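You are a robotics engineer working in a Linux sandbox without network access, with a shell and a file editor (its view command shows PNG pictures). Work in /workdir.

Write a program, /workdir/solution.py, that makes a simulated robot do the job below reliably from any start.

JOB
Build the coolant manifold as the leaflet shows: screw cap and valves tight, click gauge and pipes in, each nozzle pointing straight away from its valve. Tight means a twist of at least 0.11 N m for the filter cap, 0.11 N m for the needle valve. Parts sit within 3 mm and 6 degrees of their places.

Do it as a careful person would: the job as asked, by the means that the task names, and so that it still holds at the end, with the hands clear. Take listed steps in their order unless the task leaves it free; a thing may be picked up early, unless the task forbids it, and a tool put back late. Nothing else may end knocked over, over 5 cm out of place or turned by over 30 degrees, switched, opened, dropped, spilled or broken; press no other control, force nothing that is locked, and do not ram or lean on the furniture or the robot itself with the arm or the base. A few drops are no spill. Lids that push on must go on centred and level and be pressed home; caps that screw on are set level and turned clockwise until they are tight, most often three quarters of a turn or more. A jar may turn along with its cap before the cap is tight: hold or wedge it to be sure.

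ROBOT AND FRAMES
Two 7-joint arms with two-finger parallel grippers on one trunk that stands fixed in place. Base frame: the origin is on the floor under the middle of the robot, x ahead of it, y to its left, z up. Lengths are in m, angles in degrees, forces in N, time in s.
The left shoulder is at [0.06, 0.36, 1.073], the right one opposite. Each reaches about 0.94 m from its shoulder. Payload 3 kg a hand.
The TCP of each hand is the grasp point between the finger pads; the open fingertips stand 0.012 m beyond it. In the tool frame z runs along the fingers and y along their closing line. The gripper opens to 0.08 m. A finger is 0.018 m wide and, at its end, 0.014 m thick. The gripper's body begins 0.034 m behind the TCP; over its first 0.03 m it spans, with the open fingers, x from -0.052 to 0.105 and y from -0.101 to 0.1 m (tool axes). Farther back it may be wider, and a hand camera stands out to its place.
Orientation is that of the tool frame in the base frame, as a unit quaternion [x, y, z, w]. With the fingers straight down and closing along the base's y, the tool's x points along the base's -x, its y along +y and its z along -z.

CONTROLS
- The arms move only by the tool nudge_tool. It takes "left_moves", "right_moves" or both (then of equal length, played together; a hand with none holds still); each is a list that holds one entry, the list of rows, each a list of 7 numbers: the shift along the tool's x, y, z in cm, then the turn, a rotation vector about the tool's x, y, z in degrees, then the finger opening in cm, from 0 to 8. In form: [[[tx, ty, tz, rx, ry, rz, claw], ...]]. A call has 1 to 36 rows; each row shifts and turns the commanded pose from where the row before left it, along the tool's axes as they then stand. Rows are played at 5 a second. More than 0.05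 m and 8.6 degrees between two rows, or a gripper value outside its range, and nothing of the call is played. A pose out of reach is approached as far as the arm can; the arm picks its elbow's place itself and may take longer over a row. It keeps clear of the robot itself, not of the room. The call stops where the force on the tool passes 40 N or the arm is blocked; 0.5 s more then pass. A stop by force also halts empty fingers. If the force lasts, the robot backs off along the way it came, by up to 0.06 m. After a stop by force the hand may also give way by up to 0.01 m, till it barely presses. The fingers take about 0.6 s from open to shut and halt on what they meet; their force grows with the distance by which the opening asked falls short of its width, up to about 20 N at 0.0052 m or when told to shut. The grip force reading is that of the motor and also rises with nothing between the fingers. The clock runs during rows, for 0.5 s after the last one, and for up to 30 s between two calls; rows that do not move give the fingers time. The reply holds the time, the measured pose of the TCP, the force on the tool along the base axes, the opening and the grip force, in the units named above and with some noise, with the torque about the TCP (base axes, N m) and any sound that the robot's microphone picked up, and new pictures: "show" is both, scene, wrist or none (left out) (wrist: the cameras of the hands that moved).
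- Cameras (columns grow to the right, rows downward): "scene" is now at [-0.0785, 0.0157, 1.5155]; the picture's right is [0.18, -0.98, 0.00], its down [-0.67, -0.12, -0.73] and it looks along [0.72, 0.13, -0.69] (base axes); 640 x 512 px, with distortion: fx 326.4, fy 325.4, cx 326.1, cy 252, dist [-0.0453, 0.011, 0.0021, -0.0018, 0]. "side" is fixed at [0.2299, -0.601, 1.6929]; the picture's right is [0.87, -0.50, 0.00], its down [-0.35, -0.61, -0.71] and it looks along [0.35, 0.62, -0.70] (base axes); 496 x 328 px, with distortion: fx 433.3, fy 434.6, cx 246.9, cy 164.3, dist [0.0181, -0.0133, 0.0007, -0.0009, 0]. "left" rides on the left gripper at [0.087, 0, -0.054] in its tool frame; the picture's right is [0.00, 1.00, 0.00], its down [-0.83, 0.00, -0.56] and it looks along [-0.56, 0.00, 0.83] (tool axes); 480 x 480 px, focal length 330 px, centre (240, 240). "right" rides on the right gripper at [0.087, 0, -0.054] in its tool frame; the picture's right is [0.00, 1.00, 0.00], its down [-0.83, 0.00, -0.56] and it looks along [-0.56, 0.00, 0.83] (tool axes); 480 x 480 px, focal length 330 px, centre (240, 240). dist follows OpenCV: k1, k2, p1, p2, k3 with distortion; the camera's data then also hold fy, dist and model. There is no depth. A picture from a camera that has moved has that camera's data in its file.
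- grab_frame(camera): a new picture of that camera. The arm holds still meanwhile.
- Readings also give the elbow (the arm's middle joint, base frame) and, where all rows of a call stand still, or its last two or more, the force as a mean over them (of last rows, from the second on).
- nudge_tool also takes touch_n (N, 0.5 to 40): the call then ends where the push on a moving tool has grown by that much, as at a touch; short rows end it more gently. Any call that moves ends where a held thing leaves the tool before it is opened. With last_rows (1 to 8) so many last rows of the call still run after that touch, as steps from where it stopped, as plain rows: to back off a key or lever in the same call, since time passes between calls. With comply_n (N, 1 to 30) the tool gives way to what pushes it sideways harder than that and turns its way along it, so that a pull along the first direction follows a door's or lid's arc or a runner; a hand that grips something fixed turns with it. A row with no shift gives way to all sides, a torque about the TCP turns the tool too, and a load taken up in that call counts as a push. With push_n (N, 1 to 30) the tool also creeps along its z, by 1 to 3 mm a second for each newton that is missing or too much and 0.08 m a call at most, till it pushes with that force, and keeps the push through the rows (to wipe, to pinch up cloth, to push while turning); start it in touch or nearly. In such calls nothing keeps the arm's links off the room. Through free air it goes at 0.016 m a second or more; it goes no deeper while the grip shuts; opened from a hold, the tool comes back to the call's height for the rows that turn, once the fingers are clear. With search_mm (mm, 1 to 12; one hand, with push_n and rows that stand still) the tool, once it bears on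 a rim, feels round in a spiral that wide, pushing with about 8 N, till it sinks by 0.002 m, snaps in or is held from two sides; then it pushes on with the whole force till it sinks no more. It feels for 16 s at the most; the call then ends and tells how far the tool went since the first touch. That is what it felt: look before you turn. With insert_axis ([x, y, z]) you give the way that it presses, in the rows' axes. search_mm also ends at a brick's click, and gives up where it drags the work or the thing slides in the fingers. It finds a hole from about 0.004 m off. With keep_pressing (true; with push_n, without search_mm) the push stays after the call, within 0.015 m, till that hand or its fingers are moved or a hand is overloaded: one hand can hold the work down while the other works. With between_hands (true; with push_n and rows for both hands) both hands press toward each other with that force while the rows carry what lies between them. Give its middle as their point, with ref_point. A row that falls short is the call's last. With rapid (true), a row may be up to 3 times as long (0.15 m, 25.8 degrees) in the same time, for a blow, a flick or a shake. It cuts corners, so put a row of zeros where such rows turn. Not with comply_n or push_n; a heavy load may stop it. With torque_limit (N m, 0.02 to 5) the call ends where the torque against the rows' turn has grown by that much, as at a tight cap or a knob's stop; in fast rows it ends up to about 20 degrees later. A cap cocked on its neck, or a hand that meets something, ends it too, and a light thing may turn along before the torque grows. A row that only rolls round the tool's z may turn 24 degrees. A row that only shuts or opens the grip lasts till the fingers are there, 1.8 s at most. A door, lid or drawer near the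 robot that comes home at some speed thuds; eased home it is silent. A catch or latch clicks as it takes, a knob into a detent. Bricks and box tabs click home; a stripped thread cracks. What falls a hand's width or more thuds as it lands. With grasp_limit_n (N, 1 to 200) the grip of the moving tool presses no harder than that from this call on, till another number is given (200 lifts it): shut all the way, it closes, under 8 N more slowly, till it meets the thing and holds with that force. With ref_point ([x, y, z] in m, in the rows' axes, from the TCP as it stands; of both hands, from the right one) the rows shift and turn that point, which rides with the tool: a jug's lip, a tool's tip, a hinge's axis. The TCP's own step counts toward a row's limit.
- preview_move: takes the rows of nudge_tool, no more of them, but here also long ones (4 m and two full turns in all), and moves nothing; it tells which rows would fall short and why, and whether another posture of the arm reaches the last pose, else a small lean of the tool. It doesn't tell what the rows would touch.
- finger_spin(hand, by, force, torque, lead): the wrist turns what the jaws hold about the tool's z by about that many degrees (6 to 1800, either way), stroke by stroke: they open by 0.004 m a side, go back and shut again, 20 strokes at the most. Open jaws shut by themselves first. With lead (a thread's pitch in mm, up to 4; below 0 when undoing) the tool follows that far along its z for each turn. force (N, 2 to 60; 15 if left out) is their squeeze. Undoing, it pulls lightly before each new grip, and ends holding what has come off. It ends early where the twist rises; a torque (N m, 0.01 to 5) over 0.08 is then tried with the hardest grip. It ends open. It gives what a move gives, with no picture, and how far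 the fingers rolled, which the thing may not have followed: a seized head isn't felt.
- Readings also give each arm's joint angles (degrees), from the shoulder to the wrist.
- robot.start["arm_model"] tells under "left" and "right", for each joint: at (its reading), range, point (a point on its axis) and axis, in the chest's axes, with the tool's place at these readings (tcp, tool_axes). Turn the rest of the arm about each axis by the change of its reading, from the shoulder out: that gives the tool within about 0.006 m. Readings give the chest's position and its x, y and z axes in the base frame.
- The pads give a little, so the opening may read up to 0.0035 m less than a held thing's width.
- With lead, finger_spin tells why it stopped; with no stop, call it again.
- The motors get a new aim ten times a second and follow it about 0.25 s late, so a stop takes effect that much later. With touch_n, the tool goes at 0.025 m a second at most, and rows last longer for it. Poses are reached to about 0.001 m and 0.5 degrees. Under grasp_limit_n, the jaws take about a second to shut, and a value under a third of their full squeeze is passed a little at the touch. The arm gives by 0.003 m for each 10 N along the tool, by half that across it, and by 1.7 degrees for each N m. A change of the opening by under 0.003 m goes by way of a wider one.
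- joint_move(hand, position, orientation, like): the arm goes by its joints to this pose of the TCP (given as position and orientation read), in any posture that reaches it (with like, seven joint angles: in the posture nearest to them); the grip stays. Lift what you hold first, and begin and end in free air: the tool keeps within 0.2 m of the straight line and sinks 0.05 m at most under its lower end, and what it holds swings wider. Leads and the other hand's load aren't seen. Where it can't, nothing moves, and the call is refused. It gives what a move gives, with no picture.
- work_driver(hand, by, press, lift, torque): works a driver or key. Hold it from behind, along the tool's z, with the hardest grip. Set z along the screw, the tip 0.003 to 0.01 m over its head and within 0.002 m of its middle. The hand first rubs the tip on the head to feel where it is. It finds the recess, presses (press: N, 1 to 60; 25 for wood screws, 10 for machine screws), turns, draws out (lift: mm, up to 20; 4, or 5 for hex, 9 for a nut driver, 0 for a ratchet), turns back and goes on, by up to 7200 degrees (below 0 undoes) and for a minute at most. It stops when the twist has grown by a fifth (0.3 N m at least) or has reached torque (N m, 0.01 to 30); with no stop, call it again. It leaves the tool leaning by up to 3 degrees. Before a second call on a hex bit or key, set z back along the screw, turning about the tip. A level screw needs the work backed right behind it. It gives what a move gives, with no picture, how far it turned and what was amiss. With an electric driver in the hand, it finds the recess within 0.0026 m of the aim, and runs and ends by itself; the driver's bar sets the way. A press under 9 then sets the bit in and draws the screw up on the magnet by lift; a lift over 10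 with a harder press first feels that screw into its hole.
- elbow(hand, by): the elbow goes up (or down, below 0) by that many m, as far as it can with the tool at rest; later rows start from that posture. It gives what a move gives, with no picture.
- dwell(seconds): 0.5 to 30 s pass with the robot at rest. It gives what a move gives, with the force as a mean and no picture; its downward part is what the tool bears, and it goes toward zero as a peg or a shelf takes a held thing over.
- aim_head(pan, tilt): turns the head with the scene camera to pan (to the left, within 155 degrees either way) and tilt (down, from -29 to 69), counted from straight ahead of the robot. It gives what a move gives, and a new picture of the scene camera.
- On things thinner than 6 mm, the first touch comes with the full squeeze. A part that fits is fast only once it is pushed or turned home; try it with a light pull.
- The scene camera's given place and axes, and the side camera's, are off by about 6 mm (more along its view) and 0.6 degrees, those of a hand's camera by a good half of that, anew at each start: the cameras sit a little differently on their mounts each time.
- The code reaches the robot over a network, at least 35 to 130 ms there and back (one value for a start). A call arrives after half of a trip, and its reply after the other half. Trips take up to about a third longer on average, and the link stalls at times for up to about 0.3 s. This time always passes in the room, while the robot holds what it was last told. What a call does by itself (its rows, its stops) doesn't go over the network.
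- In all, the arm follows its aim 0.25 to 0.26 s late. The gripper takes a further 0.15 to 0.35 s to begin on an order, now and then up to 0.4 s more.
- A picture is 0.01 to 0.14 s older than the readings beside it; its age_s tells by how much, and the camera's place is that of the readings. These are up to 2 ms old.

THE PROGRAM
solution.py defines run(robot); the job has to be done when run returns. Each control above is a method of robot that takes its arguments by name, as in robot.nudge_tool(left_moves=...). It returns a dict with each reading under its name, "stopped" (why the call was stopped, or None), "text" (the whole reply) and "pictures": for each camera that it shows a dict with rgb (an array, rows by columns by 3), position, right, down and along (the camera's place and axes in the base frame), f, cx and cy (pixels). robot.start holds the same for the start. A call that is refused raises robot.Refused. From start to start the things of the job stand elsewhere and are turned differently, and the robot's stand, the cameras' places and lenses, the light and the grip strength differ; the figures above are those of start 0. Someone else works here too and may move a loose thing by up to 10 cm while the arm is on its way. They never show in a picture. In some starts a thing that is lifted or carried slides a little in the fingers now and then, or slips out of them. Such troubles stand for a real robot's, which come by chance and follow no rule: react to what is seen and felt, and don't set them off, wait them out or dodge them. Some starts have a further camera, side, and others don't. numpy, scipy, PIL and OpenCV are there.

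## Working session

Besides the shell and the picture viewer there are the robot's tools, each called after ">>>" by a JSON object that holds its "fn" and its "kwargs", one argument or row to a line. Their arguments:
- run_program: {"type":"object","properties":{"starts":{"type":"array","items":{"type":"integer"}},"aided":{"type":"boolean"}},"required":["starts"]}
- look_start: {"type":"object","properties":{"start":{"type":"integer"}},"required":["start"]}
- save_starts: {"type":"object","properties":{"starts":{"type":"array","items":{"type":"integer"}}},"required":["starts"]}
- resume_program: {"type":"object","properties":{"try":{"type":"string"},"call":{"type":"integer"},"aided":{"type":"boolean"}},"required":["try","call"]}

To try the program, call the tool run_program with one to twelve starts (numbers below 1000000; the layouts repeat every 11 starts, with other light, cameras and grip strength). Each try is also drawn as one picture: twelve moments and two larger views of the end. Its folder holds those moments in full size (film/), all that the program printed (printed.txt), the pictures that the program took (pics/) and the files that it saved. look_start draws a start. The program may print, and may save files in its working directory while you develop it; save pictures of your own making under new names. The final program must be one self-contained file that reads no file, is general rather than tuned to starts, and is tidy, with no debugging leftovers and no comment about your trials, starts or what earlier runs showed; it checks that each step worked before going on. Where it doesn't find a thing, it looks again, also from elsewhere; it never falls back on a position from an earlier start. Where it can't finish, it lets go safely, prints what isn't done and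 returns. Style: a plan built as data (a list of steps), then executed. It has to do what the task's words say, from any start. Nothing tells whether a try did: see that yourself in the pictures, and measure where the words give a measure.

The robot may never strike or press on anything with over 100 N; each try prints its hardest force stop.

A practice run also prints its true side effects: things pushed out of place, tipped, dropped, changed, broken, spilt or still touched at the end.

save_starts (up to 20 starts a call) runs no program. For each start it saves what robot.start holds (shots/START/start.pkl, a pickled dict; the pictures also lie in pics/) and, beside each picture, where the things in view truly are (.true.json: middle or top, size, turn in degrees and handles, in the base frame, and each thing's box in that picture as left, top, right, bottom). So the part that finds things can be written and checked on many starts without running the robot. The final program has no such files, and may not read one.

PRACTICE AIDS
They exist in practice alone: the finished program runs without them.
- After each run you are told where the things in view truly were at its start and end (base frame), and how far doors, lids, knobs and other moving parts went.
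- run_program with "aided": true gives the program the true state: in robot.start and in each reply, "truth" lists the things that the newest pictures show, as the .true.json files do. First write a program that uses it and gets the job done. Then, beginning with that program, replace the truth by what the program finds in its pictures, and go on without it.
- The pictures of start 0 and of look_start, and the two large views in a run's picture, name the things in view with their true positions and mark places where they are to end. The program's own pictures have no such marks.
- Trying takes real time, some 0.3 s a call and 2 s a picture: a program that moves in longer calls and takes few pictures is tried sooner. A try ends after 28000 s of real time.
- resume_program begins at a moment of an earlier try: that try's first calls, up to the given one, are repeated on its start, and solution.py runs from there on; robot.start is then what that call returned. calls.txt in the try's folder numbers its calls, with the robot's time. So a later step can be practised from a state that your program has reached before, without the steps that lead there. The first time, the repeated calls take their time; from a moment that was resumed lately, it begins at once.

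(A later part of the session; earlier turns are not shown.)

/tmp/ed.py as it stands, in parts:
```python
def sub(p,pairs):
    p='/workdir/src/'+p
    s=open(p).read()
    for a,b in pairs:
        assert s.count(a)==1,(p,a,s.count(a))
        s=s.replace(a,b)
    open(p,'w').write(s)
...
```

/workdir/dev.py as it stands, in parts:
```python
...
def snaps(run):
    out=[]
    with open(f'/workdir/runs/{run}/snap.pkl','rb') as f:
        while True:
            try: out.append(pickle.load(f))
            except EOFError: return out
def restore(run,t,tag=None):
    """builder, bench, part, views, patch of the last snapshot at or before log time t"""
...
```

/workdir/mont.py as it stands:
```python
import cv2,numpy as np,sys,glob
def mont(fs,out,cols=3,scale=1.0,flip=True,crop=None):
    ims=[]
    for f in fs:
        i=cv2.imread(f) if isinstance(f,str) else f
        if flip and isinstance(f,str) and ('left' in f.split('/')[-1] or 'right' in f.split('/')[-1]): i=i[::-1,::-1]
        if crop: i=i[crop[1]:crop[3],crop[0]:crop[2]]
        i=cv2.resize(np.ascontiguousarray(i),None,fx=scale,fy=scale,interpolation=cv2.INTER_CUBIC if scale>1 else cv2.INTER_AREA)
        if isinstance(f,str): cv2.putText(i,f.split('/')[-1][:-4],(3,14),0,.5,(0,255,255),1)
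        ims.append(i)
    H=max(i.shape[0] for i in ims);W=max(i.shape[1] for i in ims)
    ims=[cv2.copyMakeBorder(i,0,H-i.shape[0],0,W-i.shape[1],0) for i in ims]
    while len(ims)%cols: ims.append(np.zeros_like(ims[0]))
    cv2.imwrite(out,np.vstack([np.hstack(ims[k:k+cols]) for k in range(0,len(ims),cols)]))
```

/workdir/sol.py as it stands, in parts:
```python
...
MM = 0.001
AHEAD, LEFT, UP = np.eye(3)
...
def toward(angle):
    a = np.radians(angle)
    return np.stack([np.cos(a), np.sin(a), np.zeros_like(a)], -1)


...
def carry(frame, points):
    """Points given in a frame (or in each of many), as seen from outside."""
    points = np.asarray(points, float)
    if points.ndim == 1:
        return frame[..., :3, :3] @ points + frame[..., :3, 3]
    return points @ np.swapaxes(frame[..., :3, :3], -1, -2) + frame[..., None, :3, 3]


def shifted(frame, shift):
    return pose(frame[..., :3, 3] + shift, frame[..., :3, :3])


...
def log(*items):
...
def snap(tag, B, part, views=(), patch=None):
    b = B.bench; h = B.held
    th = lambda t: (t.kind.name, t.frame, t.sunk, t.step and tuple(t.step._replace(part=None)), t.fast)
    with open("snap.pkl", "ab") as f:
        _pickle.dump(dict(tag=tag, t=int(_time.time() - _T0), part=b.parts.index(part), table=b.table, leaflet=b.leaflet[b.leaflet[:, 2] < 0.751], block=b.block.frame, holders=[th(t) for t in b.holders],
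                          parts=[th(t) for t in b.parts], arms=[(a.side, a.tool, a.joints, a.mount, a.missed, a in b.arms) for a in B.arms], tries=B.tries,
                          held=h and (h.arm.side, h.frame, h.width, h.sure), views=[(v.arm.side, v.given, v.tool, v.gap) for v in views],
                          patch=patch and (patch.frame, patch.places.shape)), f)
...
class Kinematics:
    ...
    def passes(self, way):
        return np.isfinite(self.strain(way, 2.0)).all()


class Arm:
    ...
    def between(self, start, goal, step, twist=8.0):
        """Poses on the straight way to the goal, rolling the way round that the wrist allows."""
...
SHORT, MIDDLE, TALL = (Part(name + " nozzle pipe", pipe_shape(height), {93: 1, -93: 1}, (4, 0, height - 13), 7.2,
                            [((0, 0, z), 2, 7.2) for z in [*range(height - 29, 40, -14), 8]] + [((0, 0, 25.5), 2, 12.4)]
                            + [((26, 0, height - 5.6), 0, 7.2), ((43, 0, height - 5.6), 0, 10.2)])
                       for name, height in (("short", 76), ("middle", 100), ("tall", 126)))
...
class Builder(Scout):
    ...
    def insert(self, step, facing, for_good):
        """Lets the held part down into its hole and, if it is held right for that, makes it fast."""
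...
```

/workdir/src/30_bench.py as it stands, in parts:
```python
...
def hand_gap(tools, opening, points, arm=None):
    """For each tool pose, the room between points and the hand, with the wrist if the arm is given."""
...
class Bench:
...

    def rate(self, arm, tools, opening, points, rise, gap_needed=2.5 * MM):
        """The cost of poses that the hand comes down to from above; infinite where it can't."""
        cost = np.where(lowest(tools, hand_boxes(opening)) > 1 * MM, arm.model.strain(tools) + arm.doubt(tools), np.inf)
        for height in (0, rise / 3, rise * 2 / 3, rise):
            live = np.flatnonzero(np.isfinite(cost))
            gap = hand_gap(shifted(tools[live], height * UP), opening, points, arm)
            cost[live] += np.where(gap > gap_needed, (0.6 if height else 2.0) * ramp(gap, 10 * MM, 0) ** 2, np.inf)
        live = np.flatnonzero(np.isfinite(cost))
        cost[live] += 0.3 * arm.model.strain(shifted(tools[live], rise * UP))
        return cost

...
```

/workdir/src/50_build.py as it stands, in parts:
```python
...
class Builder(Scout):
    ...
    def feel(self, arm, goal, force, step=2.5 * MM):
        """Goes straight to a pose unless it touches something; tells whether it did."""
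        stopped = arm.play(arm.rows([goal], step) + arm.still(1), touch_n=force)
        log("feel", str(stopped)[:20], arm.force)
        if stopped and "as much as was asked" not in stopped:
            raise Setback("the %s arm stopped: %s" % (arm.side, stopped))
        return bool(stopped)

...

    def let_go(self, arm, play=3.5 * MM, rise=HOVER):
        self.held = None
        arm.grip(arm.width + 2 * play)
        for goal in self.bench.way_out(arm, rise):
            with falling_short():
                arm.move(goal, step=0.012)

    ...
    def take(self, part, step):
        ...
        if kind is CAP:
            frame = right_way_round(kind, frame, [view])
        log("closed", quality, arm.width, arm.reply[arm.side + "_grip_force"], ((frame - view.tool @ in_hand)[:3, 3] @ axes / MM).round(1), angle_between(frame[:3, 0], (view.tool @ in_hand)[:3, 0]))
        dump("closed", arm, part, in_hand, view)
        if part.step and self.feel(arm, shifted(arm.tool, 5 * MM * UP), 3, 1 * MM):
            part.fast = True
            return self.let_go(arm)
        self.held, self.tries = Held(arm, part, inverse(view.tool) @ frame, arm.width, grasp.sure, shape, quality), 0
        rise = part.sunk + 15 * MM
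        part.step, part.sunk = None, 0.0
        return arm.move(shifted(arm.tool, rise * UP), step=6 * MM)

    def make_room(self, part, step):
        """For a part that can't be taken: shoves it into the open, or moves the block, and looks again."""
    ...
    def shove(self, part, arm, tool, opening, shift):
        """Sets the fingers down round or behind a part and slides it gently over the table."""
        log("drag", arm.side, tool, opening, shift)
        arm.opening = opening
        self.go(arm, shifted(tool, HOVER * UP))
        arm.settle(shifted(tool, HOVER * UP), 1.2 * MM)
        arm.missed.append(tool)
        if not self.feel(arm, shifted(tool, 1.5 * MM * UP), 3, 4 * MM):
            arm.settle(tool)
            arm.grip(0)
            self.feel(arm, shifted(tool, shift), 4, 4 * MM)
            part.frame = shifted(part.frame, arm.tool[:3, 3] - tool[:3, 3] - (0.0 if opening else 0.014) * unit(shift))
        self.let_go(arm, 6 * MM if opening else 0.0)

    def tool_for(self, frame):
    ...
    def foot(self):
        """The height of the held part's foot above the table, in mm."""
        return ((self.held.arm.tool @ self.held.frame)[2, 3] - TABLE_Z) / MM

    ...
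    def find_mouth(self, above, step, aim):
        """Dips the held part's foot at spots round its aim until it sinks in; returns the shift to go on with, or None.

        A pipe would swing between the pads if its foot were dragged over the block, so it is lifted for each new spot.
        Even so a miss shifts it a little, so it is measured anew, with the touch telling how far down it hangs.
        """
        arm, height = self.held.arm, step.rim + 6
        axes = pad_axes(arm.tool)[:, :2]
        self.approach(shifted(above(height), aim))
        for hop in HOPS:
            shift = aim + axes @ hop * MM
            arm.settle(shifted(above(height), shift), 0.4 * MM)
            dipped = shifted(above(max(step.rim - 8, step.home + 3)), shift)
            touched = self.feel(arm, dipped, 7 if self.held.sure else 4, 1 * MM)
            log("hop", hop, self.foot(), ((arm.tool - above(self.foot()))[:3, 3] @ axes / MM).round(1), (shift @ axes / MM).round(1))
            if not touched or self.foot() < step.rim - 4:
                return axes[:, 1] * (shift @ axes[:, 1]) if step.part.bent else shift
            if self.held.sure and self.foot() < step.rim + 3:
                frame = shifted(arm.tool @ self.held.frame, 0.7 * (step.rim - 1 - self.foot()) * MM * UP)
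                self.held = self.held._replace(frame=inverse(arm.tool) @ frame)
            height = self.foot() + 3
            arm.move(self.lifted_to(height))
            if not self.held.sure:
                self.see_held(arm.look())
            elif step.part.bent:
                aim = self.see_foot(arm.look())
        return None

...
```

```bash
cd /workdir; sed -n 400,530p src/30_bench.py; cat src/05_debug.py; cat hook2.py; cat ed.py; cat final.py | head -60
```

```text
        groups = {}
        for grasp in grasps:
            tools = frames @ inverse(grasp.frame)
            if np.any((lean_of(tools) < MOST_LEAN) & (lowest(tools, hand_boxes(grasp.width)) > 1 * MM)):
                group = groups.setdefault((grasp.arm, grasp.width), {})
                if len(group) * len(frames) < 400:
                    group.setdefault(tuple(grasp.frame[:3, 2 * (len(frames) > 1):].ravel().round(2)), grasp)
        plans = []
        for (arm, width), group in groups.items():
            own = list(group.values())
            in_hands = np.repeat([grasp.frame for grasp in own], len(frames), 0)
            cost = self.put_costs(arm, part, in_hands, width, np.tile(frames, (len(own), 1, 1)))
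            least = cost.reshape(len(own), -1).min(1)
            plans += [(grasp.cost + best, grasp) for grasp, best in zip(own, least) if np.isfinite(best)]
        return min(plans, key=lambda plan: plan[0], default=None)

    def misturn(self, frames, step):
        """How far frames are turned from the way that a step's part has to face."""
        return angle_between(frames[..., :3, 0], (self.block.frame @ seat(step, 0))[:3, 0])

    def part_turn(self, part, grasps, step):
        """For a part at its stopover that no grasp turns all the way: the transfer that turns it farthest, or None."""
        frames = sorted(self.seat_frames(step, True), key=lambda frame: self.misturn(frame, step))
        better = [frame for frame in frames if self.misturn(frame, step) < self.misturn(part.frame, step) - 20]
        return next(filter(None, (self.transfer(part, grasps, frame[None]) for frame in better)), None)

    def bare_places(self, part, step, arms, bringer=None):
        """A few places with room round them, from which the arms get to the step's hole; the best first."""
        points = self.obstacles(part)
        spots = Patch(self.table, np.array(TABLE_SIZE) / 2 - 0.08, 0.03).places.reshape(-1, 3)
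        room = box_gap(pose(spots), PLUMB, points) - part.kind.box[1, 2] / 2
        tall = box_gap(pose(spots), PLUMB, points[points[:, 2] > TABLE_Z + 0.05])
        hole = carry(self.block.frame, seat(step, 0)[:3, 3])
        cost = np.min([reach_cost(arm, spots) + np.minimum(reach_cost(arm, hole), 5) for arm in arms], 0)
        cost += reach_cost(bringer, spots) if bringer else 0.0
        cost += np.where(room > 0.025, 2 * ramp(room, 0.08, 0.02) + 2 * ramp(tall, 0.2, 0.1), np.inf)
        cost += 4 * np.linalg.norm(spots - part.middle, axis=1) + 2 * ramp(self.table_margin(spots), 0.16, 0.06)
        for _ in range(6):
            if np.isfinite(cost.min()):
                spot = spots[cost.argmin()]
                cost[np.linalg.norm(spots - spot, axis=1) < 0.07] = np.inf
                yield spot

    def standing_frames(self, part, step, bringer=None):
        """For each bare place, the frames of a part that stands just above it."""
        for spot in () if part.kind.bent else self.bare_places(part, step, self.arms, bringer):
            yield pose(spot + 2 * MM * UP, turn(UP, np.arange(0, 360, 15.0)))

    def raising_arms(self, part, step, bringer):
        """The arms that could stand a part up once an arm has laid it out for them."""
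        arms = [arm for arm in self.arms if list(self.bare_places(part, step, [arm], bringer))]
        if not part.kind.bent:
            return arms
        hold, frames = raising_hold(part.kind), self.seat_frames(step, True)
        return [arm for arm in arms if np.isfinite(self.put_costs(arm, part, hold, part.kind.width, frames).min())]

    def lying_frame(self, held, step):
        """Where to lay a held part, as flat as its hold allows and turned so that it can be raised; or None."""
        kind, points = held.thing.kind, self.obstacles(held.thing)
        lean, aside = combinations(np.arange(-49, 36, 7), (-24, -12, 0, 12, 24))
        tools = pose(axes=hand_axes(0 * lean, lean) @ turn(AHEAD, aside))
        body = carry(tools @ held.frame, kind.points)
        bottom = np.minimum(body[..., 2].min(1), lowest(tools, hand_boxes(held.width + 12 * MM)) + TABLE_Z - 0.5 * MM)
        fall = body[..., 2].mean(1) - bottom + 0.03 * abs((tools @ held.frame)[:, 2, 2])
        fall += 0.1 * MM * np.hypot(lean, aside)
        flat = shifted(tools @ held.frame, np.c_[-body.mean(1)[:, :2], 2 * MM - bottom])[np.argsort(fall)[:5]]
        turned = (pose(axes=turn(UP, np.arange(0, 360, 15.0))) @ flat[:, None]).reshape(-1, 4, 4)
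        arms, plans = self.raising_arms(held.thing, step, held.arm) or [held.arm], []
        for rank, spot in enumerate(self.bare_places(held.thing, step, arms, held.arm)):
            frames = shifted(turned, spot)
            grips = carry(frames, kind.holds[0][0]) * [1, 1, 0] + (TABLE_Z + 0.03) * UP
            onward = pose(grips, hand_axes(heading(-frames[:, :3, 2]), 24))
            cost = self.put_costs(held.arm, held.thing, held.frame, held.width + 5 * MM, frames)
            cost += np.repeat(np.sort(fall)[:5], 24) / (5 * MM) + 0.5 * rank
            cost += np.min([self.rate(arm, onward, kind.width + 0.016, points, HOVER).clip(max=9) for arm in arms], 0)
            plans.append((cost.min(), frames[cost.argmin()]))
        cost, frame = min(plans, key=lambda plan: plan[0], default=(np.inf, None))
        return frame if np.isfinite(cost) else None

    def plan_shove(self, part, length):
        """How to get a part that lies hemmed in or far out into the open: (arm, its pose, opening, shift), or None.

        The fingers go round the part any old way, or else push it from behind.
        """
        points, own = self.obstacles(part), carry(part.frame, part.kind.points)
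        ways = toward(np.arange(0, 360, 15.0))
        track = own + (np.linspace(0, length - 0.01, 12)[:, None, None] * ways)[:, :, None]
        far = np.min([np.linalg.norm((track.mean(2) - arm.model.shoulder)[..., :2], axis=-1) for arm in self.arms], 0)
        trouble = (8 * ramp(KDTree(points).query(track)[0].min(2), 8 * MM, 0).mean(0) + 12 * ramp(far[-1], 0.7, 0.9)
                   + 12 * ramp(KDTree(points[:, :2]).query(track[-1, ..., :2])[0], 0.07, 0).mean(1)
                   + 12 * ramp(self.table_margin(track[-1]).min(1), 0.06, 0.0))
        useful = np.flatnonzero(far[-1] < np.maximum(0.83, far[0] - 0.01))
        inner = np.linspace(*part.kind.shape.ends.swapaxes(0, 1), 6).reshape(-1, 3)
        spots = carry(part.frame, inner[np.unique(inner.round(2), axis=0, return_index=True)[1]])
        index, askew, lean, depth = combinations(range(len(spots)), np.arange(0, 360, 30), (0, 15, 30, 42),
                                                 (6, 2) if part.kind.bent else (6,))
        spot, base = spots[index.astype(int)], (lean / 30) ** 2 + (askew % 90 > 0) + (6 - depth) / 3
        if part.kind.bent:
            level = np.maximum(spot[:, 2] - TABLE_Z - depth * MM, 1.5 * MM)
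        else:
            level = 1.5 * MM + self.floor(part.middle, 0.0)
        plans, wide = [], min(OPEN, part.kind.width + 0.04)
        for arm, which, opening in itertools.product(self.arms, useful, (wide, 0.0)):
            way = ways[which]
            axes = hand_axes(heading(way) + askew, lean, arm.model.bearing(part.middle))
            tools = pose(spot - 12 * MM * axes[:, :, 2] - (0.0 if opening else 0.028) * way, axes)
            tools = shifted(tools, (level - lowest(tools, finger_boxes(opening)))[:, None] * UP)
            off_middle = spot - own.mean(0) if opening else np.cross(spot - own.mean(0), way) * UP
            cost = base + np.linalg.norm(off_middle, axis=1) / 0.015 + 3 * (not opening)
            cost[abs(axes[:, 2, 1]) * max(opening, 15 * MM) > 5 * MM] = np.inf
            live = np.isfinite(cost)
            cost[live] += self.rate(arm, tools[live], opening, np.vstack([points, own]), HOVER)
            for share in (0.25, 0.5, 0.75, 1):
                live = np.isfinite(cost)
                cost[live] += self.rate(arm, shifted(tools[live], share * length * way), opening, points, 0.0) / 4
            plans.append((cost.min() + trouble[which], arm, tools[cost.argmin()], opening, length * way))
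        plan = min(plans, key=lambda plan: plan[0], default=[np.inf])
        return plan[1:] if np.isfinite(plan[0]) else None

    def pipe_costs(self, frames, step, grasps, tall):
        """For frames of the block: the cost of bringing a pipe to its hole from the best of the grasps."""
        others = np.vstack([carry(seat(s, s.home), s.part.points) for s in PLAN[:PLAN.index(step)]] + [BLOCK.points])
        distinct = {(grasp.arm, *grasp.frame.ravel().round(2)): grasp for grasp in grasps[::-1]}
        grasps = sorted(distinct.values(), key=lambda grasp: grasp.cost)
        sure = grasps[0].sure
        seats = [seat(step, step.home)] if sure else seat(stopover(step), step.rest + 6, np.arange(0, 360, 30.0))
        tools = np.array([frame @ inverse(grasp.frame) for grasp in grasps for frame in seats])
        fits = (hand_gap(tools, step.part.width + 7 * MM, others) > 3 * MM) & (lean_of(tools) < MOST_LEAN)
        fits &= lowest(shifted(tools, TABLE_Z * UP), HAND) > 0
        cost = np.full(len(frames), np.inf)
        for which in np.flatnonzero(fits)[:6 if sure else None]:
import pickle as _pickle, time as _time
_T0 = _time.time()
def log(*items):
    out = []
    for i in items:
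        if isinstance(i, np.ndarray) and i.shape == (4, 4):
            out.append("[%.1f %.1f %.1f y%.1f t%.1f]" % (*(i[:3, 3] * 1000), heading(i[:3, 0]), angle_between(i[:3, 2], UP)))
        elif isinstance(i, (float, np.floating)): out.append("%.3g" % i)
        elif isinstance(i, np.ndarray): out.append(str(i.round(4).tolist()))
        else: out.append(" ".join(str(i).split()))
    with open("log.txt", "a") as f: f.write("%4d %s\n" % (_time.time() - _T0, " ".join(out)))
def dump(tag, arm, part, frame, view):
    with open("dump.pkl", "ab") as f:
        _pickle.dump(dict(tag=tag, side=arm.side, kind=part.kind.name, frame=frame, tool=view.tool, given=view.given, mount=arm.mount, gap=view.gap, sunk=part.sunk), f)


def snap(tag, B, part, views=(), patch=None):
    b = B.bench; h = B.held
    th = lambda t: (t.kind.name, t.frame, t.sunk, t.step and tuple(t.step._replace(part=None)), t.fast)
    with open("snap.pkl", "ab") as f:
        _pickle.dump(dict(tag=tag, t=int(_time.time() - _T0), part=b.parts.index(part), table=b.table, leaflet=b.leaflet[b.leaflet[:, 2] < 0.751], block=b.block.frame, holders=[th(t) for t in b.holders],
                          parts=[th(t) for t in b.parts], arms=[(a.side, a.tool, a.joints, a.mount, a.missed, a in b.arms) for a in B.arms], tries=B.tries,
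                          held=h and (h.arm.side, h.frame, h.width, h.sure), views=[(v.arm.side, v.given, v.tool, v.gap) for v in views],
                          patch=patch and (patch.frame, patch.places.shape)), f)


# ---- DEV ONLY: the short pipe is let go over its holder
import random as _random
class Dropper(Builder):
    def __init__(self, robot):
        super().__init__(robot); self.rng = _random.Random(int(np.asarray(robot.start["pictures"]["scene"]["rgb"]).sum()))
        self.drops = 3; self.pushed = False; self.from_holder = False
    def take(self, part, step):
        self.from_holder = part.upright and not part.step
        if not part.upright and not self.pushed and self.bench.floor(part.middle, 0.01) > 0:
            grasps = self.bench.grasps(part, spare=True)
            self.pushed = True; log("ONHOLDER", part.frame, grasps and grasps[0].cost)
            plan = grasps and (self.bench.plan_shove(part, 0.06) or self.bench.plan_shove(part, 0.035))
            if plan:
                self.shove(part, *plan); self.find_part(part); log("PUSHED", part.frame); return None
        return super().take(part, step)
    def travel(self, arm, goal, without=()):
        held = self.held
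        if held and held.thing.kind is SHORT and self.drops and self.from_holder:
            self.drops -= 1
            way = self.bench.low_route(arm, arm.tool, goal, self.bench.obstacles(held.thing), held)
            if way:
                rows = arm.rows(way, 0.02); k = self.rng.randint(1, 3)
                rows = rows[:k]
                for r in rows[max(0, k - 2):]: r[6] = float(min(8, arm.width * 100 + 0.5))
                arm.opening = min(OPEN, arm.width + 0.005)
                arm.play(rows + arm.still(4))
                log("DROPPED", held.thing.kind.name, k, len(way), arm.tool @ held.frame)
                raise Setback("practice drop")
        super().travel(arm, goal, without)
def run(robot):
    builder = Dropper(robot)
    if builder.persist(builder.survey):
        step = PLAN[6]
        ok = builder.persist(lambda: builder.advance(step))
        log(("Done: " if ok else "FAILED: ") + step.title); print("OK" if ok else "FAILED")
    builder.withdraw()

def sub(p,pairs):
    p='/workdir/src/'+p
    s=open(p).read()
    for a,b in pairs:
        assert s.count(a)==1,(p,a,s.count(a))
        s=s.replace(a,b)
    open(p,'w').write(s)
def cut(p,a,b,new):
    p='/workdir/src/'+p
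    s=open(p).read(); i=s.index(a); j=s.index(b,i+1) if b else len(s); open(p,'w').write(s[:i]+new+s[j:])
"""src/*.py without the debug calls -> final_solution.py"""
import ast,glob,re,sys
text=''.join(open(f).read() for f in sorted(glob.glob('src/*.py')) if 'debug' not in f)
lines=text.split('\n'); drop=set()
for n in ast.walk(ast.parse(text)):
    if isinstance(n,ast.Expr) and isinstance(n.value,ast.Call) and getattr(n.value.func,'id','') in('log','dump','snap'):
        drop|=set(range(n.lineno-1,n.end_lineno))
text='\n'.join(l.rstrip() for i,l in enumerate(lines) if i not in drop)
text=re.sub(r'\n{4,}','\n\n\n',text).rstrip()+'\n'
open('final_solution.py','w').write(text)
tree=ast.parse(text)
assert not re.search(r'(?<![.\w])(log|dump|snap)\(',text)
loads={n.id for n in ast.walk(tree) if isinstance(n,ast.Name) and isinstance(n.ctx,ast.Load)}|{n.attr for n in ast.walk(tree) if isinstance(n,ast.Attribute) and isinstance(n.ctx,ast.Load)}
for n in ast.walk(tree):
    if isinstance(n,(ast.FunctionDef,ast.ClassDef)) and n.name not in loads and not n.name.startswith('__') and n.name!='run': print('unused def',n.name)
    if isinstance(n,ast.Attribute) and isinstance(n.ctx,ast.Store) and n.attr not in loads: print('unused attr',n.attr)
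    if isinstance(n,ast.FunctionDef):
        L={m.id for m in ast.walk(n) if isinstance(m,ast.Name) and isinstance(m.ctx,ast.Load)}
        S={m.id for m in ast.walk(n) if isinstance(m,ast.Name) and isinstance(m.ctx,ast.Store)}|{a.arg for a in n.args.args}
        for s in S-L-{'_','self'}: print('unused local',n.name,s)
for n in tree.body:
    if isinstance(n,ast.Assign):
        for m in ast.walk(n.targets[0]):
            if isinstance(m,ast.Name) and m.id not in loads: print('unused global',m.id)
long=[l for l in text.split('\n') if len(l)>120]
print(len(text.split('\n')),'lines;',len(long),'over 120')
if len(sys.argv)>1: print('\n'.join(long))
```

```bash
cd /workdir; cat src/10_arm.py; grep -n "holds" src/15_shapes.py; ls runs | tail -15
```

```text
# ---------------------------------------------------------------- the arms

CAMERA_MOUNT = pose([0.087, 0, -0.054], np.array([[0, -0.8264, -0.5631], [1, 0, 0], [0, -0.5631, 0.8264]]))
OPEN = 80 * MM


class Kinematics:
    """Tells which poses an arm reaches with its elbow up, and how easily."""

    def __init__(self, start, side):
        model = start["arm_model"][side]
        chest = pose(start["chest position"], np.array(start["chest axes"]).T)
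        self.rest = np.array(model["at"], float)
        self.limits = np.array(model["range"], float)
        self.points = carry(chest, model["point"])
        self.axes = unit(model["axis"]) @ chest[:3, :3].T
        u, _, v = np.linalg.svd(np.array(model["tool_axes"]).T)
        self.tool = chest @ pose(model["tcp"], u @ v)
        self.shoulder = self.points[0]
        self.roll_sign = np.sign(self.axes[6, 2])

    def bearing(self, place):
        return heading(place - self.shoulder)

    def forward(self, joints):
        frame = pose(np.zeros((len(joints), 3)))
        points, axes = [], []
        for point, axis, change in zip(self.points, self.axes, (joints - self.rest).T):
            points.append(carry(frame, point))
            axes.append(frame[:, :3, :3] @ axis)
            spin = turn(axis, change)
            frame = frame @ pose(point - spin @ point, spin)
        return frame @ self.tool, np.stack(points, 1), np.stack(axes, 1)

    def roll(self, yaw, place):
        """The yaw with the whole turns that the wrist's range asks for."""
        middle = self.bearing(place) + self.roll_sign * self.limits[6].mean()
        return middle + wrap(yaw - middle)

    def solve(self, goals):
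        """Joint angles for each goal, and whether they reach it."""
        place = goals[:, :3, 3]
        bearing = self.bearing(place)
        level = swing(goals[:, :3, 2], -UP) @ goals[:, :3, :3]
        joints = np.tile([0.0, 30.0, 0.0, 100.0, 0.0, 50.0, 0.0], (len(goals), 1))
        joints[:, 0] = bearing * np.sign(self.axes[0, 2])
        joints[:, 6] = self.roll_sign * (self.roll(heading(-level[:, :, 0]), place) - bearing)
        ease = np.array([1.0, 1.0, 0.3, 1.0, 1.0, 1.0, 1.0])
        for _ in range(25):
            joints = np.clip(joints, self.limits[:, 0] + 3, self.limits[:, 1] - 3)
            tool, points, axes = self.forward(joints)
            twist = Rotation.from_matrix(goals[:, :3, :3] @ np.swapaxes(tool[:, :3, :3], 1, 2)).as_rotvec()
            miss = np.concatenate([place - tool[:, :3, 3], 0.3 * twist], 1)
            jac = np.concatenate([np.cross(axes, tool[:, None, :3, 3] - points), 0.3 * axes], 2)
            weighted = jac * ease[:, None]
            step = weighted @ np.linalg.solve(np.swapaxes(jac, 1, 2) @ weighted + 2e-4 * np.eye(6), miss[..., None])
            step = np.degrees(step[..., 0])
            joints = joints + step / np.maximum(1, np.abs(step).max(1, keepdims=True) / 20)
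        return joints, np.linalg.norm(miss, axis=1) < 1 * MM, points

    def strain(self, goals, room_needed=6.0):
        """0 for an easy pose, about 1 near a limit or with the elbow over the shoulder, infinite out of reach."""
        goals = np.asarray(goals).reshape(-1, 4, 4)
        strain = np.full(len(goals), np.inf)
        off_wrist = goals[:, :3, 3] - 0.207 * goals[:, :3, 2] - self.shoulder
        near = np.flatnonzero(np.linalg.norm(off_wrist, axis=1) < 0.81)
        if len(near):
            joints, reached, points = self.solve(goals[near])
            room = np.minimum(joints - self.limits[:, 0], self.limits[:, 1] - joints)
            stretch = np.linalg.norm(points[:, 4] - self.shoulder, axis=1)
            cost = (ramp(room, 30, 0) ** 2).sum(1)
            cost += ramp(stretch, 0.66, 0.71) ** 2 + 3 * ramp(stretch, 0.695, 0.711) ** 2
            cost += (joints[:, 2] / 90) ** 2 + (joints[:, 4] / 90) ** 2 + 1.5 * ramp(joints[:, 1], 14, 2) ** 2
            strain[near] = np.where(reached & (stretch < 0.711) & (room.min(1) > room_needed), cost, np.inf)
        return strain

    def passes(self, way):
        return np.isfinite(self.strain(way, 2.0)).all()


class Arm:
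    """Moves one hand and keeps track of its readings."""

    def __init__(self, robot, side):
        self.robot, self.side = robot, side
        self.model = Kinematics(robot.start, side)
        self.mount = CAMERA_MOUNT.copy()
        self.opening = OPEN
        self.heard = ""
        self.missed = []
        self.note(robot.start)

    def note(self, reply):
        side = self.side
        self.reply = reply
        self.tool = pose(reply[side + "_position"], Rotation.from_quat(reply[side + "_orientation"]).as_matrix())
        self.width, self.joints = reply[side + "_width"], np.array(reply[side + "_joint angles"])
        self.force = np.array(reply.get(side + "_mean force", reply[side + "_force"]))
        self.heard += " " + str(reply.get("heard", ""))
        return reply

    def shape(self):
        """The arm's links, thick enough to cover them in a picture."""
        joints = self.model.forward(self.joints[None])[1][0]
        points = np.array([joints[0] - 0.33 * UP, *joints[[0, 2, 3, 4, 6]], self.tool[:3, 3]]) / MM
        return Shape([rod(start, end, 190, "white") for start, end in zip(points, points[1:])])

    def play(self, rows, **options):
        """Plays rows; returns why they were stopped, or None."""
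        for first in range(0, len(rows), 36):
            reply = self.note(self.robot.nudge_tool(**{self.side + "_moves": [rows[first:first + 36]]}, **options))
            if reply["stopped"]:
                return reply["stopped"]
            if self.side + " hand out of reach" in reply["text"]:
                log("REACH", self.joints.round(), self.model.solve(self.tool[None])[0][0].round(), reply["text"].split("out of reach")[1][:200])
                self.missed.append(self.tool)
                return "out of reach"
        return None

    def still(self, count):
        return [[0.0] * 6 + [float(self.opening * 100)] for _ in range(count)]

    def between(self, start, goal, step, twist=8.0):
        """Poses on the straight way to the goal, rolling the way round that the wrist allows."""
        (lean0, yaw0), (lean1, yaw1) = split_axes(start), split_axes(goal)
        roll = self.model.roll(yaw1, goal[:3, 3]) - self.model.roll(yaw0, start[:3, 3])
        if abs(wrap(roll)) < 12:
            roll = wrap(roll)
        span = math.hypot(np.degrees(np.linalg.norm(lean1 - lean0)), roll)
        count = max(1, math.ceil(np.linalg.norm(goal[:3, 3] - start[:3, 3]) / step), math.ceil(span * 1.15 / twist))
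        share = np.arange(1, count + 1)[:, None] / count
        axes = Rotation.from_rotvec(lean0 + share * (lean1 - lean0)).as_matrix() @ hand_axes(yaw0 + share[:, 0] * roll)
        return pose(start[:3, 3] + share * (goal[:3, 3] - start[:3, 3]), axes)

    def rows(self, way, step, twist=8.0):
        rows, last = [], self.tool
        for goal in way:
            for point in self.between(last, goal, step, twist):
                change = inverse(last) @ point
                spin = np.degrees(Rotation.from_matrix(change[:3, :3]).as_rotvec())
                rows.append([float(v) for v in (*change[:3, 3] * 100, *spin, self.opening * 100)])
                last = point
        return rows

    def move(self, *way, step=0.035, twist=8.0, **options):
        """Goes through the poses in turn and comes to rest."""
        stopped = self.play(self.rows(way, step, twist) + self.still(2), **options)
        if stopped:
            raise Setback("the %s arm stopped: %s" % (self.side, stopped))

    def settle(self, goal, within=0.6 * MM, tries=6):
        """Corrects the pose until it reads right."""
        for _ in range(tries):
            miss = goal[:3, 3] - self.tool[:3, 3]
            twist = np.degrees(Rotation.from_matrix(goal[:3, :3].T @ self.tool[:3, :3]).magnitude())
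            if np.linalg.norm(miss * [1, 1, 0.6]) < within and twist < 0.8:
                return
            self.move(goal, step=0.01)

    def aloft(self, goal, distance):
        """An upright pose high above the table, on the way out to a goal."""
        place = self.model.shoulder + distance * toward(self.model.bearing(goal[:3, 3]))
        return pose(place * [1, 1, 0] + 1.03 * UP, hand_axes(split_axes(goal)[1]))

    def twist(self, goal):
        """How far the elbow has swung out of its usual place, where that takes reach from a goal."""
        return abs(self.joints[2]) if self.model.solve(goal[None])[0][0, 1] > 12 else 0.0

    def raise_elbow(self):
        self.note(self.robot.elbow(hand=self.side, by=0.15))
        log("ELBOW", self.joints.round(), self.reply["stopped"], self.reply["t"])

    def swing_to(self, goal):
        """Goes through free air by the joints, into the usual posture; where that is refused, in a straight line."""
        try:
            self.note(self.robot.joint_move(hand=self.side, position=goal[:3, 3].tolist(),
                                            orientation=Rotation.from_matrix(goal[:3, :3]).as_quat().tolist(),
                                            like=self.model.solve(goal[None])[0][0].tolist()))
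        except self.robot.Refused:
            log("REFUSED")
            self.move(goal)
        log("   go swing", self.joints.round(), self.reply["stopped"], self.reply["t"])

    def doubt(self, tools):
        """A cost for poses like those at which the arm has fallen short."""
        def cost(off):
            distance = np.linalg.norm(off[:, :3, 3] * [1, 1, 0.4], axis=1)
            return 1.5 * (distance < 0.01) + 4.0 * (distance < 0.025) * (np.abs(off[:, :3, :3]).max((1, 2)) < 0.3)
        return sum(cost(tools - miss) for miss in self.missed)

    def grip(self, opening):
        self.opening = min(opening, OPEN)
        self.play(self.still(2))
        return self.width

    def look(self):
        return View(self.robot.grab_frame(camera=self.side)["pictures"][self.side], self)


125:    holds is for when it doesn't stand, the best first: a point, the axis that runs through the pads there
129:    def __init__(self, name, shape, rests, grip, width, holds):
131:        self.holds = [(np.multiply(point, MM), axis, across * MM) for point, axis, across in holds]
027_start137
027_start138
027_start139
028_start140
028_start141
028_start142
028_start143
028_start144
028_start145
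028_start146
028_start147
028_start149
028_start150
028_start154
028_start155
```

```bash
cd /workdir; grep -n "hop\|SETBACK\| in \|down" runs/028_start144/log.txt | sed -n 1,60p | cut -c1-150; grep -n "def stopover" -A8 src/25_plan.py; grep -n "Step(" src/25_plan.py; sed -n 1,200p dev.py | grep -n "^def "
```

```text
89: 156 SETBACK practice drop
181: 316 set down [667.3 -130.5 780.4 y-135.1 t91.4]
186: 337 feel stopped in row 17 (r [-1.3, 0.1, 1.1]
227: 405 feel stopped in row 6 (le [0.2, 0.5, -0.8]
230: 412 set down [677.5 -99.2 754.0 y-105.2 t95.1]
237: 426 feel stopped in row 16 (l [0.5, 0.3, -0.1]
275: 496 feel stopped in row 5 (le [-0.3, 0.9, 0.5]
285: 515 feel stopped in row 14 (l [0.2, -0.1, 0.2]
286: 515 hop (0, 0) 25.6 [0.1, -0.3] [0.0, 0.0]
287: 516 feel stopped in row 3 (le [-0.3, 0.5, 0.3]
288: 516 in 25.9 
289: 519 SETBACK the short nozzle pipe doesn't go into its hole
299: 557 feel stopped in row 13 (l [-0.3, -0.3, 0.1]
300: 557 hop (0, 0) 25.9 [0.3, 0.1] [0.0, 0.0]
301: 558 feel stopped in row 3 (le [-0.8, 0.4, -0.2]
302: 558 in 25.9 
303: 560 SETBACK the short nozzle pipe doesn't go into its hole
313: 582 feel stopped in row 12 (l [-0.5, -0.2, 0.9]
314: 582 hop (0, 0) 25.9 [-0.4, -0.9] [0.0, 0.0]
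315: 583 feel stopped in row 3 (le [-1.1, -0.3, 0.5]
316: 583 in 25.9 
317: 585 SETBACK the short nozzle pipe doesn't go into its hole
327: 616 feel stopped in row 12 (l [0.0, 0.1, 0.0]
328: 616 hop (0, 0) 25.8 [-0.0, -0.0] [0.0, 0.0]
329: 617 feel stopped in row 3 (le [-0.9, 0.3, 0.6]
330: 617 in 25.8 
331: 620 SETBACK the short nozzle pipe doesn't go into its hole
336: 628 set down [675.9 -114.1 750.5 y-120.7 t93.1]
341: 641 feel stopped in row 14 (l [-0.2, 0.3, -0.3]
369: 683 feel stopped in row 7 (le [-0.2, 0.1, 0.4]
379: 703 feel stopped in row 14 (l [0.4, -0.5, 1.2]
380: 703 hop (0, 0) 25.8 [0.4, 0.0] [0.0, 0.0]
381: 703 feel stopped in row 2 (le [-0.2, 0.5, 0.9]
382: 703 in 25.8 
383: 705 SETBACK the short nozzle pipe doesn't go into its hole
393: 722 feel stopped in row 13 (l [0.1, 0.9, 1.1]
394: 722 hop (0, 0) 26.4 [0.0, -0.0] [0.0, 0.0]
396: 729 feel stopped in row 8 (le [0.9, 0.3, 0.7]
397: 729 hop (0.7, 0) 25.4 [1.6, 0.6] [0.7, -0.0]
398: 729 feel stopped in row 2 (le [0.5, -0.9, 0.1]
399: 729 in 25.4 
400: 732 SETBACK the short nozzle pipe doesn't go into its hole
410: 752 feel stopped in row 14 (l [-0.4, -0.2, 0.8]
411: 752 hop (0, 0) 25.6 [0.3, 0.4] [0.0, 0.0]
412: 753 feel stopped in row 3 (le [0.7, 0.1, 0.1]
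413: 753 in 26 
414: 755 SETBACK the short nozzle pipe doesn't go into its hole
424: 776 feel stopped in row 13 (l [1.1, 0.7, 0.2]
425: 776 hop (0, 0) 25.5 [0.5, 0.6] [0.0, 0.0]
426: 777 feel stopped in row 3 (le [-0.1, -0.3, 0.0]
427: 777 in 25.5 
428: 780 SETBACK the short nozzle pipe doesn't go into its hole
433: 787 set down [675.8 -114.3 750.8 y-121.1 t93.8]
438: 802 feel stopped in row 15 (l [-0.8, 0.6, 0.2]
466: 845 feel stopped in row 6 (le [-0.6, -0.2, -0.9]
474: 863 feel stopped in row 11 (l [0.4, -0.1, -0.1]
475: 863 hop (0, 0) 26.4 [-0.0, 0.6] [0.0, 0.0]
477: 874 feel stopped in row 7 (le [-1.0, 0.4, 0.7]
478: 874 hop (0.7, 0) 26 [0.9, -0.2] [0.7, -0.0]
479: 875 feel stopped in row 2 (le [0.7, 0.3, -0.6]
22:def stopover(step):
23-    """Where a part that is not held right is let go, short of its click, to be taken anew.
24-
25-    For a pipe that is the last hole, which has most room round it.
26-    """
27-    if step.part.bent:
28-        return step._replace(hole=PLAN[-1].hole, home=step.rest + 6)
29-    return step._replace(home=step.rest + 2)
30-
9:    Step("put the strainer into the neck", STRAINER, (-90, 0), 38, 6, 6, "drop", None, None),
10:    Step("screw the filter cap on", CAP, (-90, 0), 38, 35, 30.2, "screw", None, 1.5),
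11:    Step("screw the first valve in", VALVE, (3, 18), 30, 24, 20, "screw", None, 1.0),
12:    Step("screw the second valve in", VALVE, (50, 18), 30, 24, 20, "screw", None, 1.0),
13:    Step("screw the third valve in", VALVE, (97, 18), 30, 24, 20, "screw", None, 1.0),
14:    Step("click the gauge in", GAUGE, (-40, 0), 30, 19, 18, "click", 0, None),
15:    Step("click the short pipe in", SHORT, (3, -18), 30, 11, 10, "click", -90, None),
16:    Step("click the middle pipe in", MIDDLE, (50, -18), 30, 11, 10, "click", -90, None),
17:    Step("click the tall pipe in", TALL, (97, -18), 30, 11, 10, "click", -90, None),
9:def mk(f,arm=None,gap=None):
15:def truth(layout):
20:def draw(view,items,scale=2,crop=True,reach=1):
35:def fake_bench(layout):
54:def plot(b,extra=[]):
61:def dumps(run):
75:def dview(d): return mk(d['file'],d['arm'])
78:def mounts(run):
86:def vw(run,*ns,gap=None):
92:def nums(run,a,b): return sorted(int(f.split('/')[-1].split('_')[0]) for f in glob.glob(f'/workdir/runs/{run}/pics/*_[lr]*.png') if a<=int(f.split('/')[-1].split('_')[0])<=b)
93:def fs(F): return "[%.0f %.0f %.0f az%.0f t%.0f]"%(*(F[:3,3]*1000),heading(F[:3,2]),angle_between(F[:3,2],UP))
94:def rebuild(layout,block,done,holder=None):
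101:def lying(kind,x,y,z,yaw,t,side):
103:def snaps(run):
109:def restore(run,t,tag=None):
```

```bash
cd /workdir; cp -r src /tmp/src_028; cat > /tmp/e.py <<'EOF'
exec(open('/workdir/ed.py').read())
sub('50_build.py',[
("""            if not touched or self.foot() < step.rim - 4:
                return axes""","""            if touched and not self.held.sure and self.foot() < step.rim - 4:
                touched = self.feel(arm, dipped, 3, 1 * MM)
            if not touched or self.foot() < step.rim - (4 if self.held.sure else 6.5):
                return axes"""),
("""        rise = part.sunk + 15 * MM
        part.step, part.sunk = None, 0.0
        return""","""        rise = part.sunk + 15 * MM
        part.step, part.sunk = None, 0.0
        if not grasp.sure:
            self.duck_out(arm)
        return"""),
("""        self.let_go(arm, 6 * MM if opening else 0.0)
""","""        self.let_go(arm, 6 * MM if opening else 0.0)
"""),
("""    def let_go(self, arm, play""","""    def duck_out(self, arm):
        \"\"\"Moves what has just been taken aside, if it or the hand would rise into another part.\"\"\"
        aside = self.bench.way_aside(self.held)
        log("aside", aside)
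        if aside.any():
            self.feel(arm, shifted(arm.tool, 3 * MM * UP), 4)
            self.feel(arm, shifted(arm.tool, aside), 4, 4 * MM)

    def let_go(self, arm, play"""),
])
sub('30_bench.py',[
("""    def rate(self, arm, tools""","""    def way_aside(self, held):
        \"\"\"The least level shift after which a hand and the part that it holds have nothing hanging over them.\"\"\"
        arm, points = held.arm, self.points(part for part in self.parts if part is not held.thing)
        near, own = KDTree(points), carry(held.frame, held.thing.kind.points)
        start = shifted(arm.tool, 3 * MM * UP)

        def room(way):
            return min(hand_gap(way, held.width, points).min(), near.query(carry(way, own))[0].min(), 5 * MM)

        asides = np.vstack([np.zeros(3), *(length * toward(np.arange(0, 360, 30.0)) for length in (0.015, 0.03, 0.05))])
        rises, needed = np.linspace(0, 0.1, 25)[:, None] * UP, 0.8 * room(start[None])
        for aside in asides:
            corner = shifted(start, aside)
            way = np.concatenate([arm.between(start, corner, 4 * MM), shifted(corner, rises)])
            if room(way) >= needed and (not aside.any() or arm.model.passes(way[::6])):
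                return aside
        return asides[0]

    def rate(self, arm, tools"""),
])
EOF
python /tmp/e.py; sh build.sh; sed -n 100,135p dev.py; for s in 146 155; do echo == $s; grep -n "drag\|grasp\|closed\|SETBACK\|DROPPED\|PUSHED\|ONHOLDER\|set down" runs/028_start$s/log.txt | cut -c1-170 | head -24; done
```

```text
    return B,b
def lying(kind,x,y,z,yaw,t,side):
    r=[r for r,_ in kind.rests][side]; return pose([x*MM,y*MM,0],turn(UP,yaw))@r
def snaps(run):
    out=[]
    with open(f'/workdir/runs/{run}/snap.pkl','rb') as f:
        while True:
            try: out.append(pickle.load(f))
            except EOFError: return out
def restore(run,t,tag=None):
    """builder, bench, part, views, patch of the last snapshot at or before log time t"""
    d=[d for d in snaps(run) if d['t']<=t and tag in (None,d['tag'])][-1]; L=int(run.split('start')[1])%11
    rb=FakeRobot(L); B=Builder.__new__(Builder); B.arms=[Arm(rb,k) for k in('left','right')]; B.tries=d['tries']; B.busy=None
    for a,(_,tool,j,m,missed,ok) in zip(B.arms,d['arms']): a.tool,a.joints,a.mount,a.missed=tool,j,m,missed
    b=B.bench=Bench([a for a,x in zip(B.arms,d['arms']) if x[5]],d['table'],d['leaflet']-.01*UP); b.unknown=.045; b.block.frame=d['block']
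    b.holders=[Thing({'pipe holder':PIPE_HOLDER,'valve holder':VALVE_HOLDER}[h[0]],h[1]) for h in d['holders']]
    for p,(n,F,sunk,st,fast) in zip(b.parts,d['parts']):
        p.frame,p.sunk,p.fast=F,sunk,fast
        if st: st=Step(*st)._replace(part=p.kind); p.step=next((s for s in PLAN if s==st),st)
    p=b.parts[d['part']]; h=d['held']; B.held=h and Held(B.arms[h[0]=='right'],p,*h[1:]); V=[]
    fs_=glob.glob(f'/workdir/runs/{run}/pics/*_[lr]*.json'); pos=np.array([json.load(open(f))['position'] for f in fs_]) if d['views'] else 0
    for side,given,tool,gap in d['views']:
        e=np.linalg.norm(pos-given[:3,3],axis=1); a=FArm(side); a.mount=B.arms[side=='right'].mount
        f=sorted((fs_[i] for i in np.flatnonzero(e<e.min()+1e-6)),key=lambda f:int(f.split('/')[-1].split('_')[0]))[0]; v=mk(f[:-5]+'.png',a,gap); v.tool=tool; V.append(v)
    return B,b,p,V,d['patch'] and Patch(d['patch'][0],np.array(d['patch'][1][:2])*1.25*MM)
== 146
91: 160 grasp 2.56 right 34.9 True 0.0072
93: 169 closed 0.74 0.0074 33.1 [1.4, 0.1, 0.1] 0.0507
94: 173 DROPPED short nozzle pipe 3 28 [777.6 -137.9 792.1 y-17.7 t0.2]
95: 173 SETBACK practice drop
120: 230 drag right [803.8 -193.1 812.9 y-149.4 t165.0] 0.0472 [-0.052, -0.03, 0.0]
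146: 286 SETBACK there was no way to take the short nozzle pipe
160: 316 grasp 20.4 right 67.9 False 0.0072
162: 319 SETBACK the right arm stopped: stopped in row 10 (right hand): the arm was blocked; the commanded pose is now the measured one
169: 346 drag right [797.9 -197.6 808.1 y-163.8 t138.0] 0.0472 [-0.058, -0.0155, 0.0]
191: 387 SETBACK there was no way to take the short nozzle pipe
207: 429 grasp 27.3 right 67.1 False 0.0072
209: 431 SETBACK the right arm stopped: stopped in row 12 (right hand): the arm was blocked (forearm on something outside); the commanded pose is now the measured one
228: 469 grasp 32.9 right 65.5 False 0.0072
230: 473 SETBACK the right arm stopped: stopped in row 3 (right hand): the arm was blocked (forearm on something outside); the commanded pose is now the measured one
249: 510 grasp 38.5 right 65 False 0.0072
253: 519 closed 0.706 0.0065 33 [-0.9, 0.8, 0.3] 25.8
254: 522 set down [650.6 -137.3 810.5 y125.2 t160.6]
306: 605 grasp 3.69 left 49.2 False 0.0072
310: 611 closed 0.704 0.0068 32.9 [-0.6, 0.5, 0.2] 1.05
334: 648 grasp 1.5 left 0.425 True 0.0072
336: 655 closed 0.701 0.0072 32.6 [-0.1, 0.0, -0.0] 0.514
== 155
85: 141 grasp 3.46 right 39.8 True 0.0072
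87: 153 closed 0.687 0.0075 25 [1.0, 0.1, 0.1] 0.0389
88: 157 DROPPED short nozzle pipe 1 25 [875.9 -79.5 792.5 y-18.4 t0.3]
89: 157 SETBACK practice drop
123: 199 grasp 2.72 right 39.9 True 0.0072
125: 215 closed 0.723 0.0071 24.8 [1.0, -0.1, 0.1] 0.0425
126: 219 DROPPED short nozzle pipe 1 27 [878.4 -77.5 793.2 y-10.7 t0.1]
127: 219 SETBACK practice drop
208: 366 ONHOLDER [887.3 -119.1 792.9 y-146.0 t138.0] 15.5
209: 368 drag right [885.9 -198.8 765.8 y-131.2 t150.0] 0 [-0.058, 0.0155, 0.0]
231: 414 PUSHED [885.9 -121.1 795.4 y-151.5 t140.1]
240: 433 grasp 14.6 right 25.3 False 0.0102
244: 440 closed 0.55 0.0108 24.9 [7.8, -1.1, -4.6] 7.22
245: 449 set down [659.7 -77.6 754.1 y126.1 t99.0]
292: 539 grasp 3.82 left 48.7 False 0.0072
296: 550 closed 0.692 0.0067 25.2 [0.6, 0.6, 1.3] 0.991
322: 599 grasp 0.144 left 5.18 True 0.0072
324: 606 closed 0.745 0.0074 25.2 [1.0, 0.2, 0.0] 0.037
```

```bash
cd /workdir; cat > /tmp/d5.py <<'EOF'
import os; os.environ['OMP_NUM_THREADS']='1'
import sys,time; sys.path.insert(0,'/workdir')
from dev import *
import glob
for run in sorted(os.path.basename(r) for r in glob.glob('runs/02[578]_start*')):
    if not os.path.exists(f'runs/{run}/snap.pkl'): continue
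    S=snaps(run)
    for prev,d in zip(S,S[1:]):
        if d['tag']=='put' and prev['tag']!='put' and d['held'] and not d['held'][3]:
            B,b,p,V,_=restore(run,d['t'],'put')
            h=B.held; h.arm.tool=shifted(h.arm.tool,-0.015*UP)
            t=time.time(); a=b.way_aside(h)
            if a.any() or p.kind is SHORT: print(run,d['t'],p.kind.name[:8],(a*1000).round(),'%.1fs'%(time.time()-t))
EOF
python /tmp/d5.py 2>&1 | tail -70; sed -n 150,163p runs/028_start146/log.txt | cut -c1-200;  sed -n 205,209p runs/028_start146/log.txt | cut -c1-200
```

```text
027_start132 1673 short no [0. 0. 0.] 0.0s
027_start132 1738 short no [0. 0. 0.] 0.0s
028_start140 337 short no [0. 0. 0.] 0.0s
028_start140 443 short no [0. 0. 0.] 0.0s
028_start140 665 short no [0. 0. 0.] 0.0s
028_start141 205 short no [ -8. -13.   0.] 0.2s
028_start141 285 short no [0. 0. 0.] 0.0s
028_start141 366 short no [0. 0. 0.] 0.0s
028_start141 437 short no [0. 0. 0.] 0.0s
028_start141 514 short no [0. 0. 0.] 0.0s
028_start142 516 short no [0. 0. 0.] 0.0s
028_start144 310 short no [0. 0. 0.] 0.0s
028_start144 410 short no [0. 0. 0.] 0.0s
028_start144 500 short no [0. 0. 0.] 0.0s
028_start144 687 short no [0. 0. 0.] 0.0s
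028_start144 849 short no [0. 0. 0.] 0.0s
028_start144 1039 short no [0. 0. 0.] 0.0s
028_start146 521 short no [0. 0. 0.] 0.0s
028_start146 612 short no [0. 0. 0.] 0.0s
028_start147 393 short no [0. 0. 0.] 0.0s
028_start147 484 short no [0. 0. 0.] 0.0s
028_start150 415 short no [0. 0. 0.] 0.0s
028_start150 503 short no [0. 0. 0.] 0.0s
028_start154 757 short no [0. 0. 0.] 0.0s
028_start154 833 short no [0. 0. 0.] 0.0s
028_start155 442 short no [0. 0. 0.] 0.0s
028_start155 552 short no [0. 0. 0.] 0.0s
 301 go right [819.6 -236.7 928.1 y-78.4 t168.0] [928] 1
 305 go joints 7 42 2 81 -2 45 -92 | 9 42 0 81 0 45 -93
 306 go right [843.8 -199.2 934.7 y11.6 t168.0] [934] 1
 308 go joints -1 50 19 68 -18 52 -172 | 12 48 0 69 0 51 -180
 310 short nozzle pipe 0.648 [806.0 -196.1 797.5 y-8.0 t148.2] [805.7 -196.3 798.5 y-9.1 t150.3]
 310 go right [806.3 -195.4 848.3 y10.5 t112.6] [848] 1
 312 go joints 66 89 -73 101 -14 -26 -90 | 63 82 -63 102 4 -25 -116
 312 elbow [66.0, 89.0, -73.0, 101.0, -14.0, -26.0, -90.0] 282
 313 ELBOW [46.0, 67.0, -32.0, 94.0, 41.0, -32.0, -179.0] None 284
 316 short nozzle pipe 0.63 [805.8 -196.0 797.1 y-8.5 t147.7] [806.0 -196.1 797.5 y-8.0 t148.2]
 316 grasp 20.4 right 67.9 False 0.0072
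 319 feel stopped in row 10 (r [-0.8, 0.2, 0.5]
 319 SETBACK the right arm stopped: stopped in row 10 (right hand): the arm was blocked; the commanded pose is now the measured one
 321 way out 0.025
 425 ELBOW [44.0, 66.0, -27.0, 92.0, 48.0, -32.0, -187.0] None 383
 429 short nozzle pipe 0.61 [805.6 -196.1 798.3 y-8.8 t148.2] [805.6 -196.0 798.4 y-8.5 t148.5]
 429 grasp 27.3 right 67.1 False 0.0072
 431 feel stopped in row 12 (r [0.0, 1.3, 0.1]
 431 SETBACK the right arm stopped: stopped in row 12 (right hand): the arm was blocked (forearm on something outside); the commanded pose is now the measured one
```

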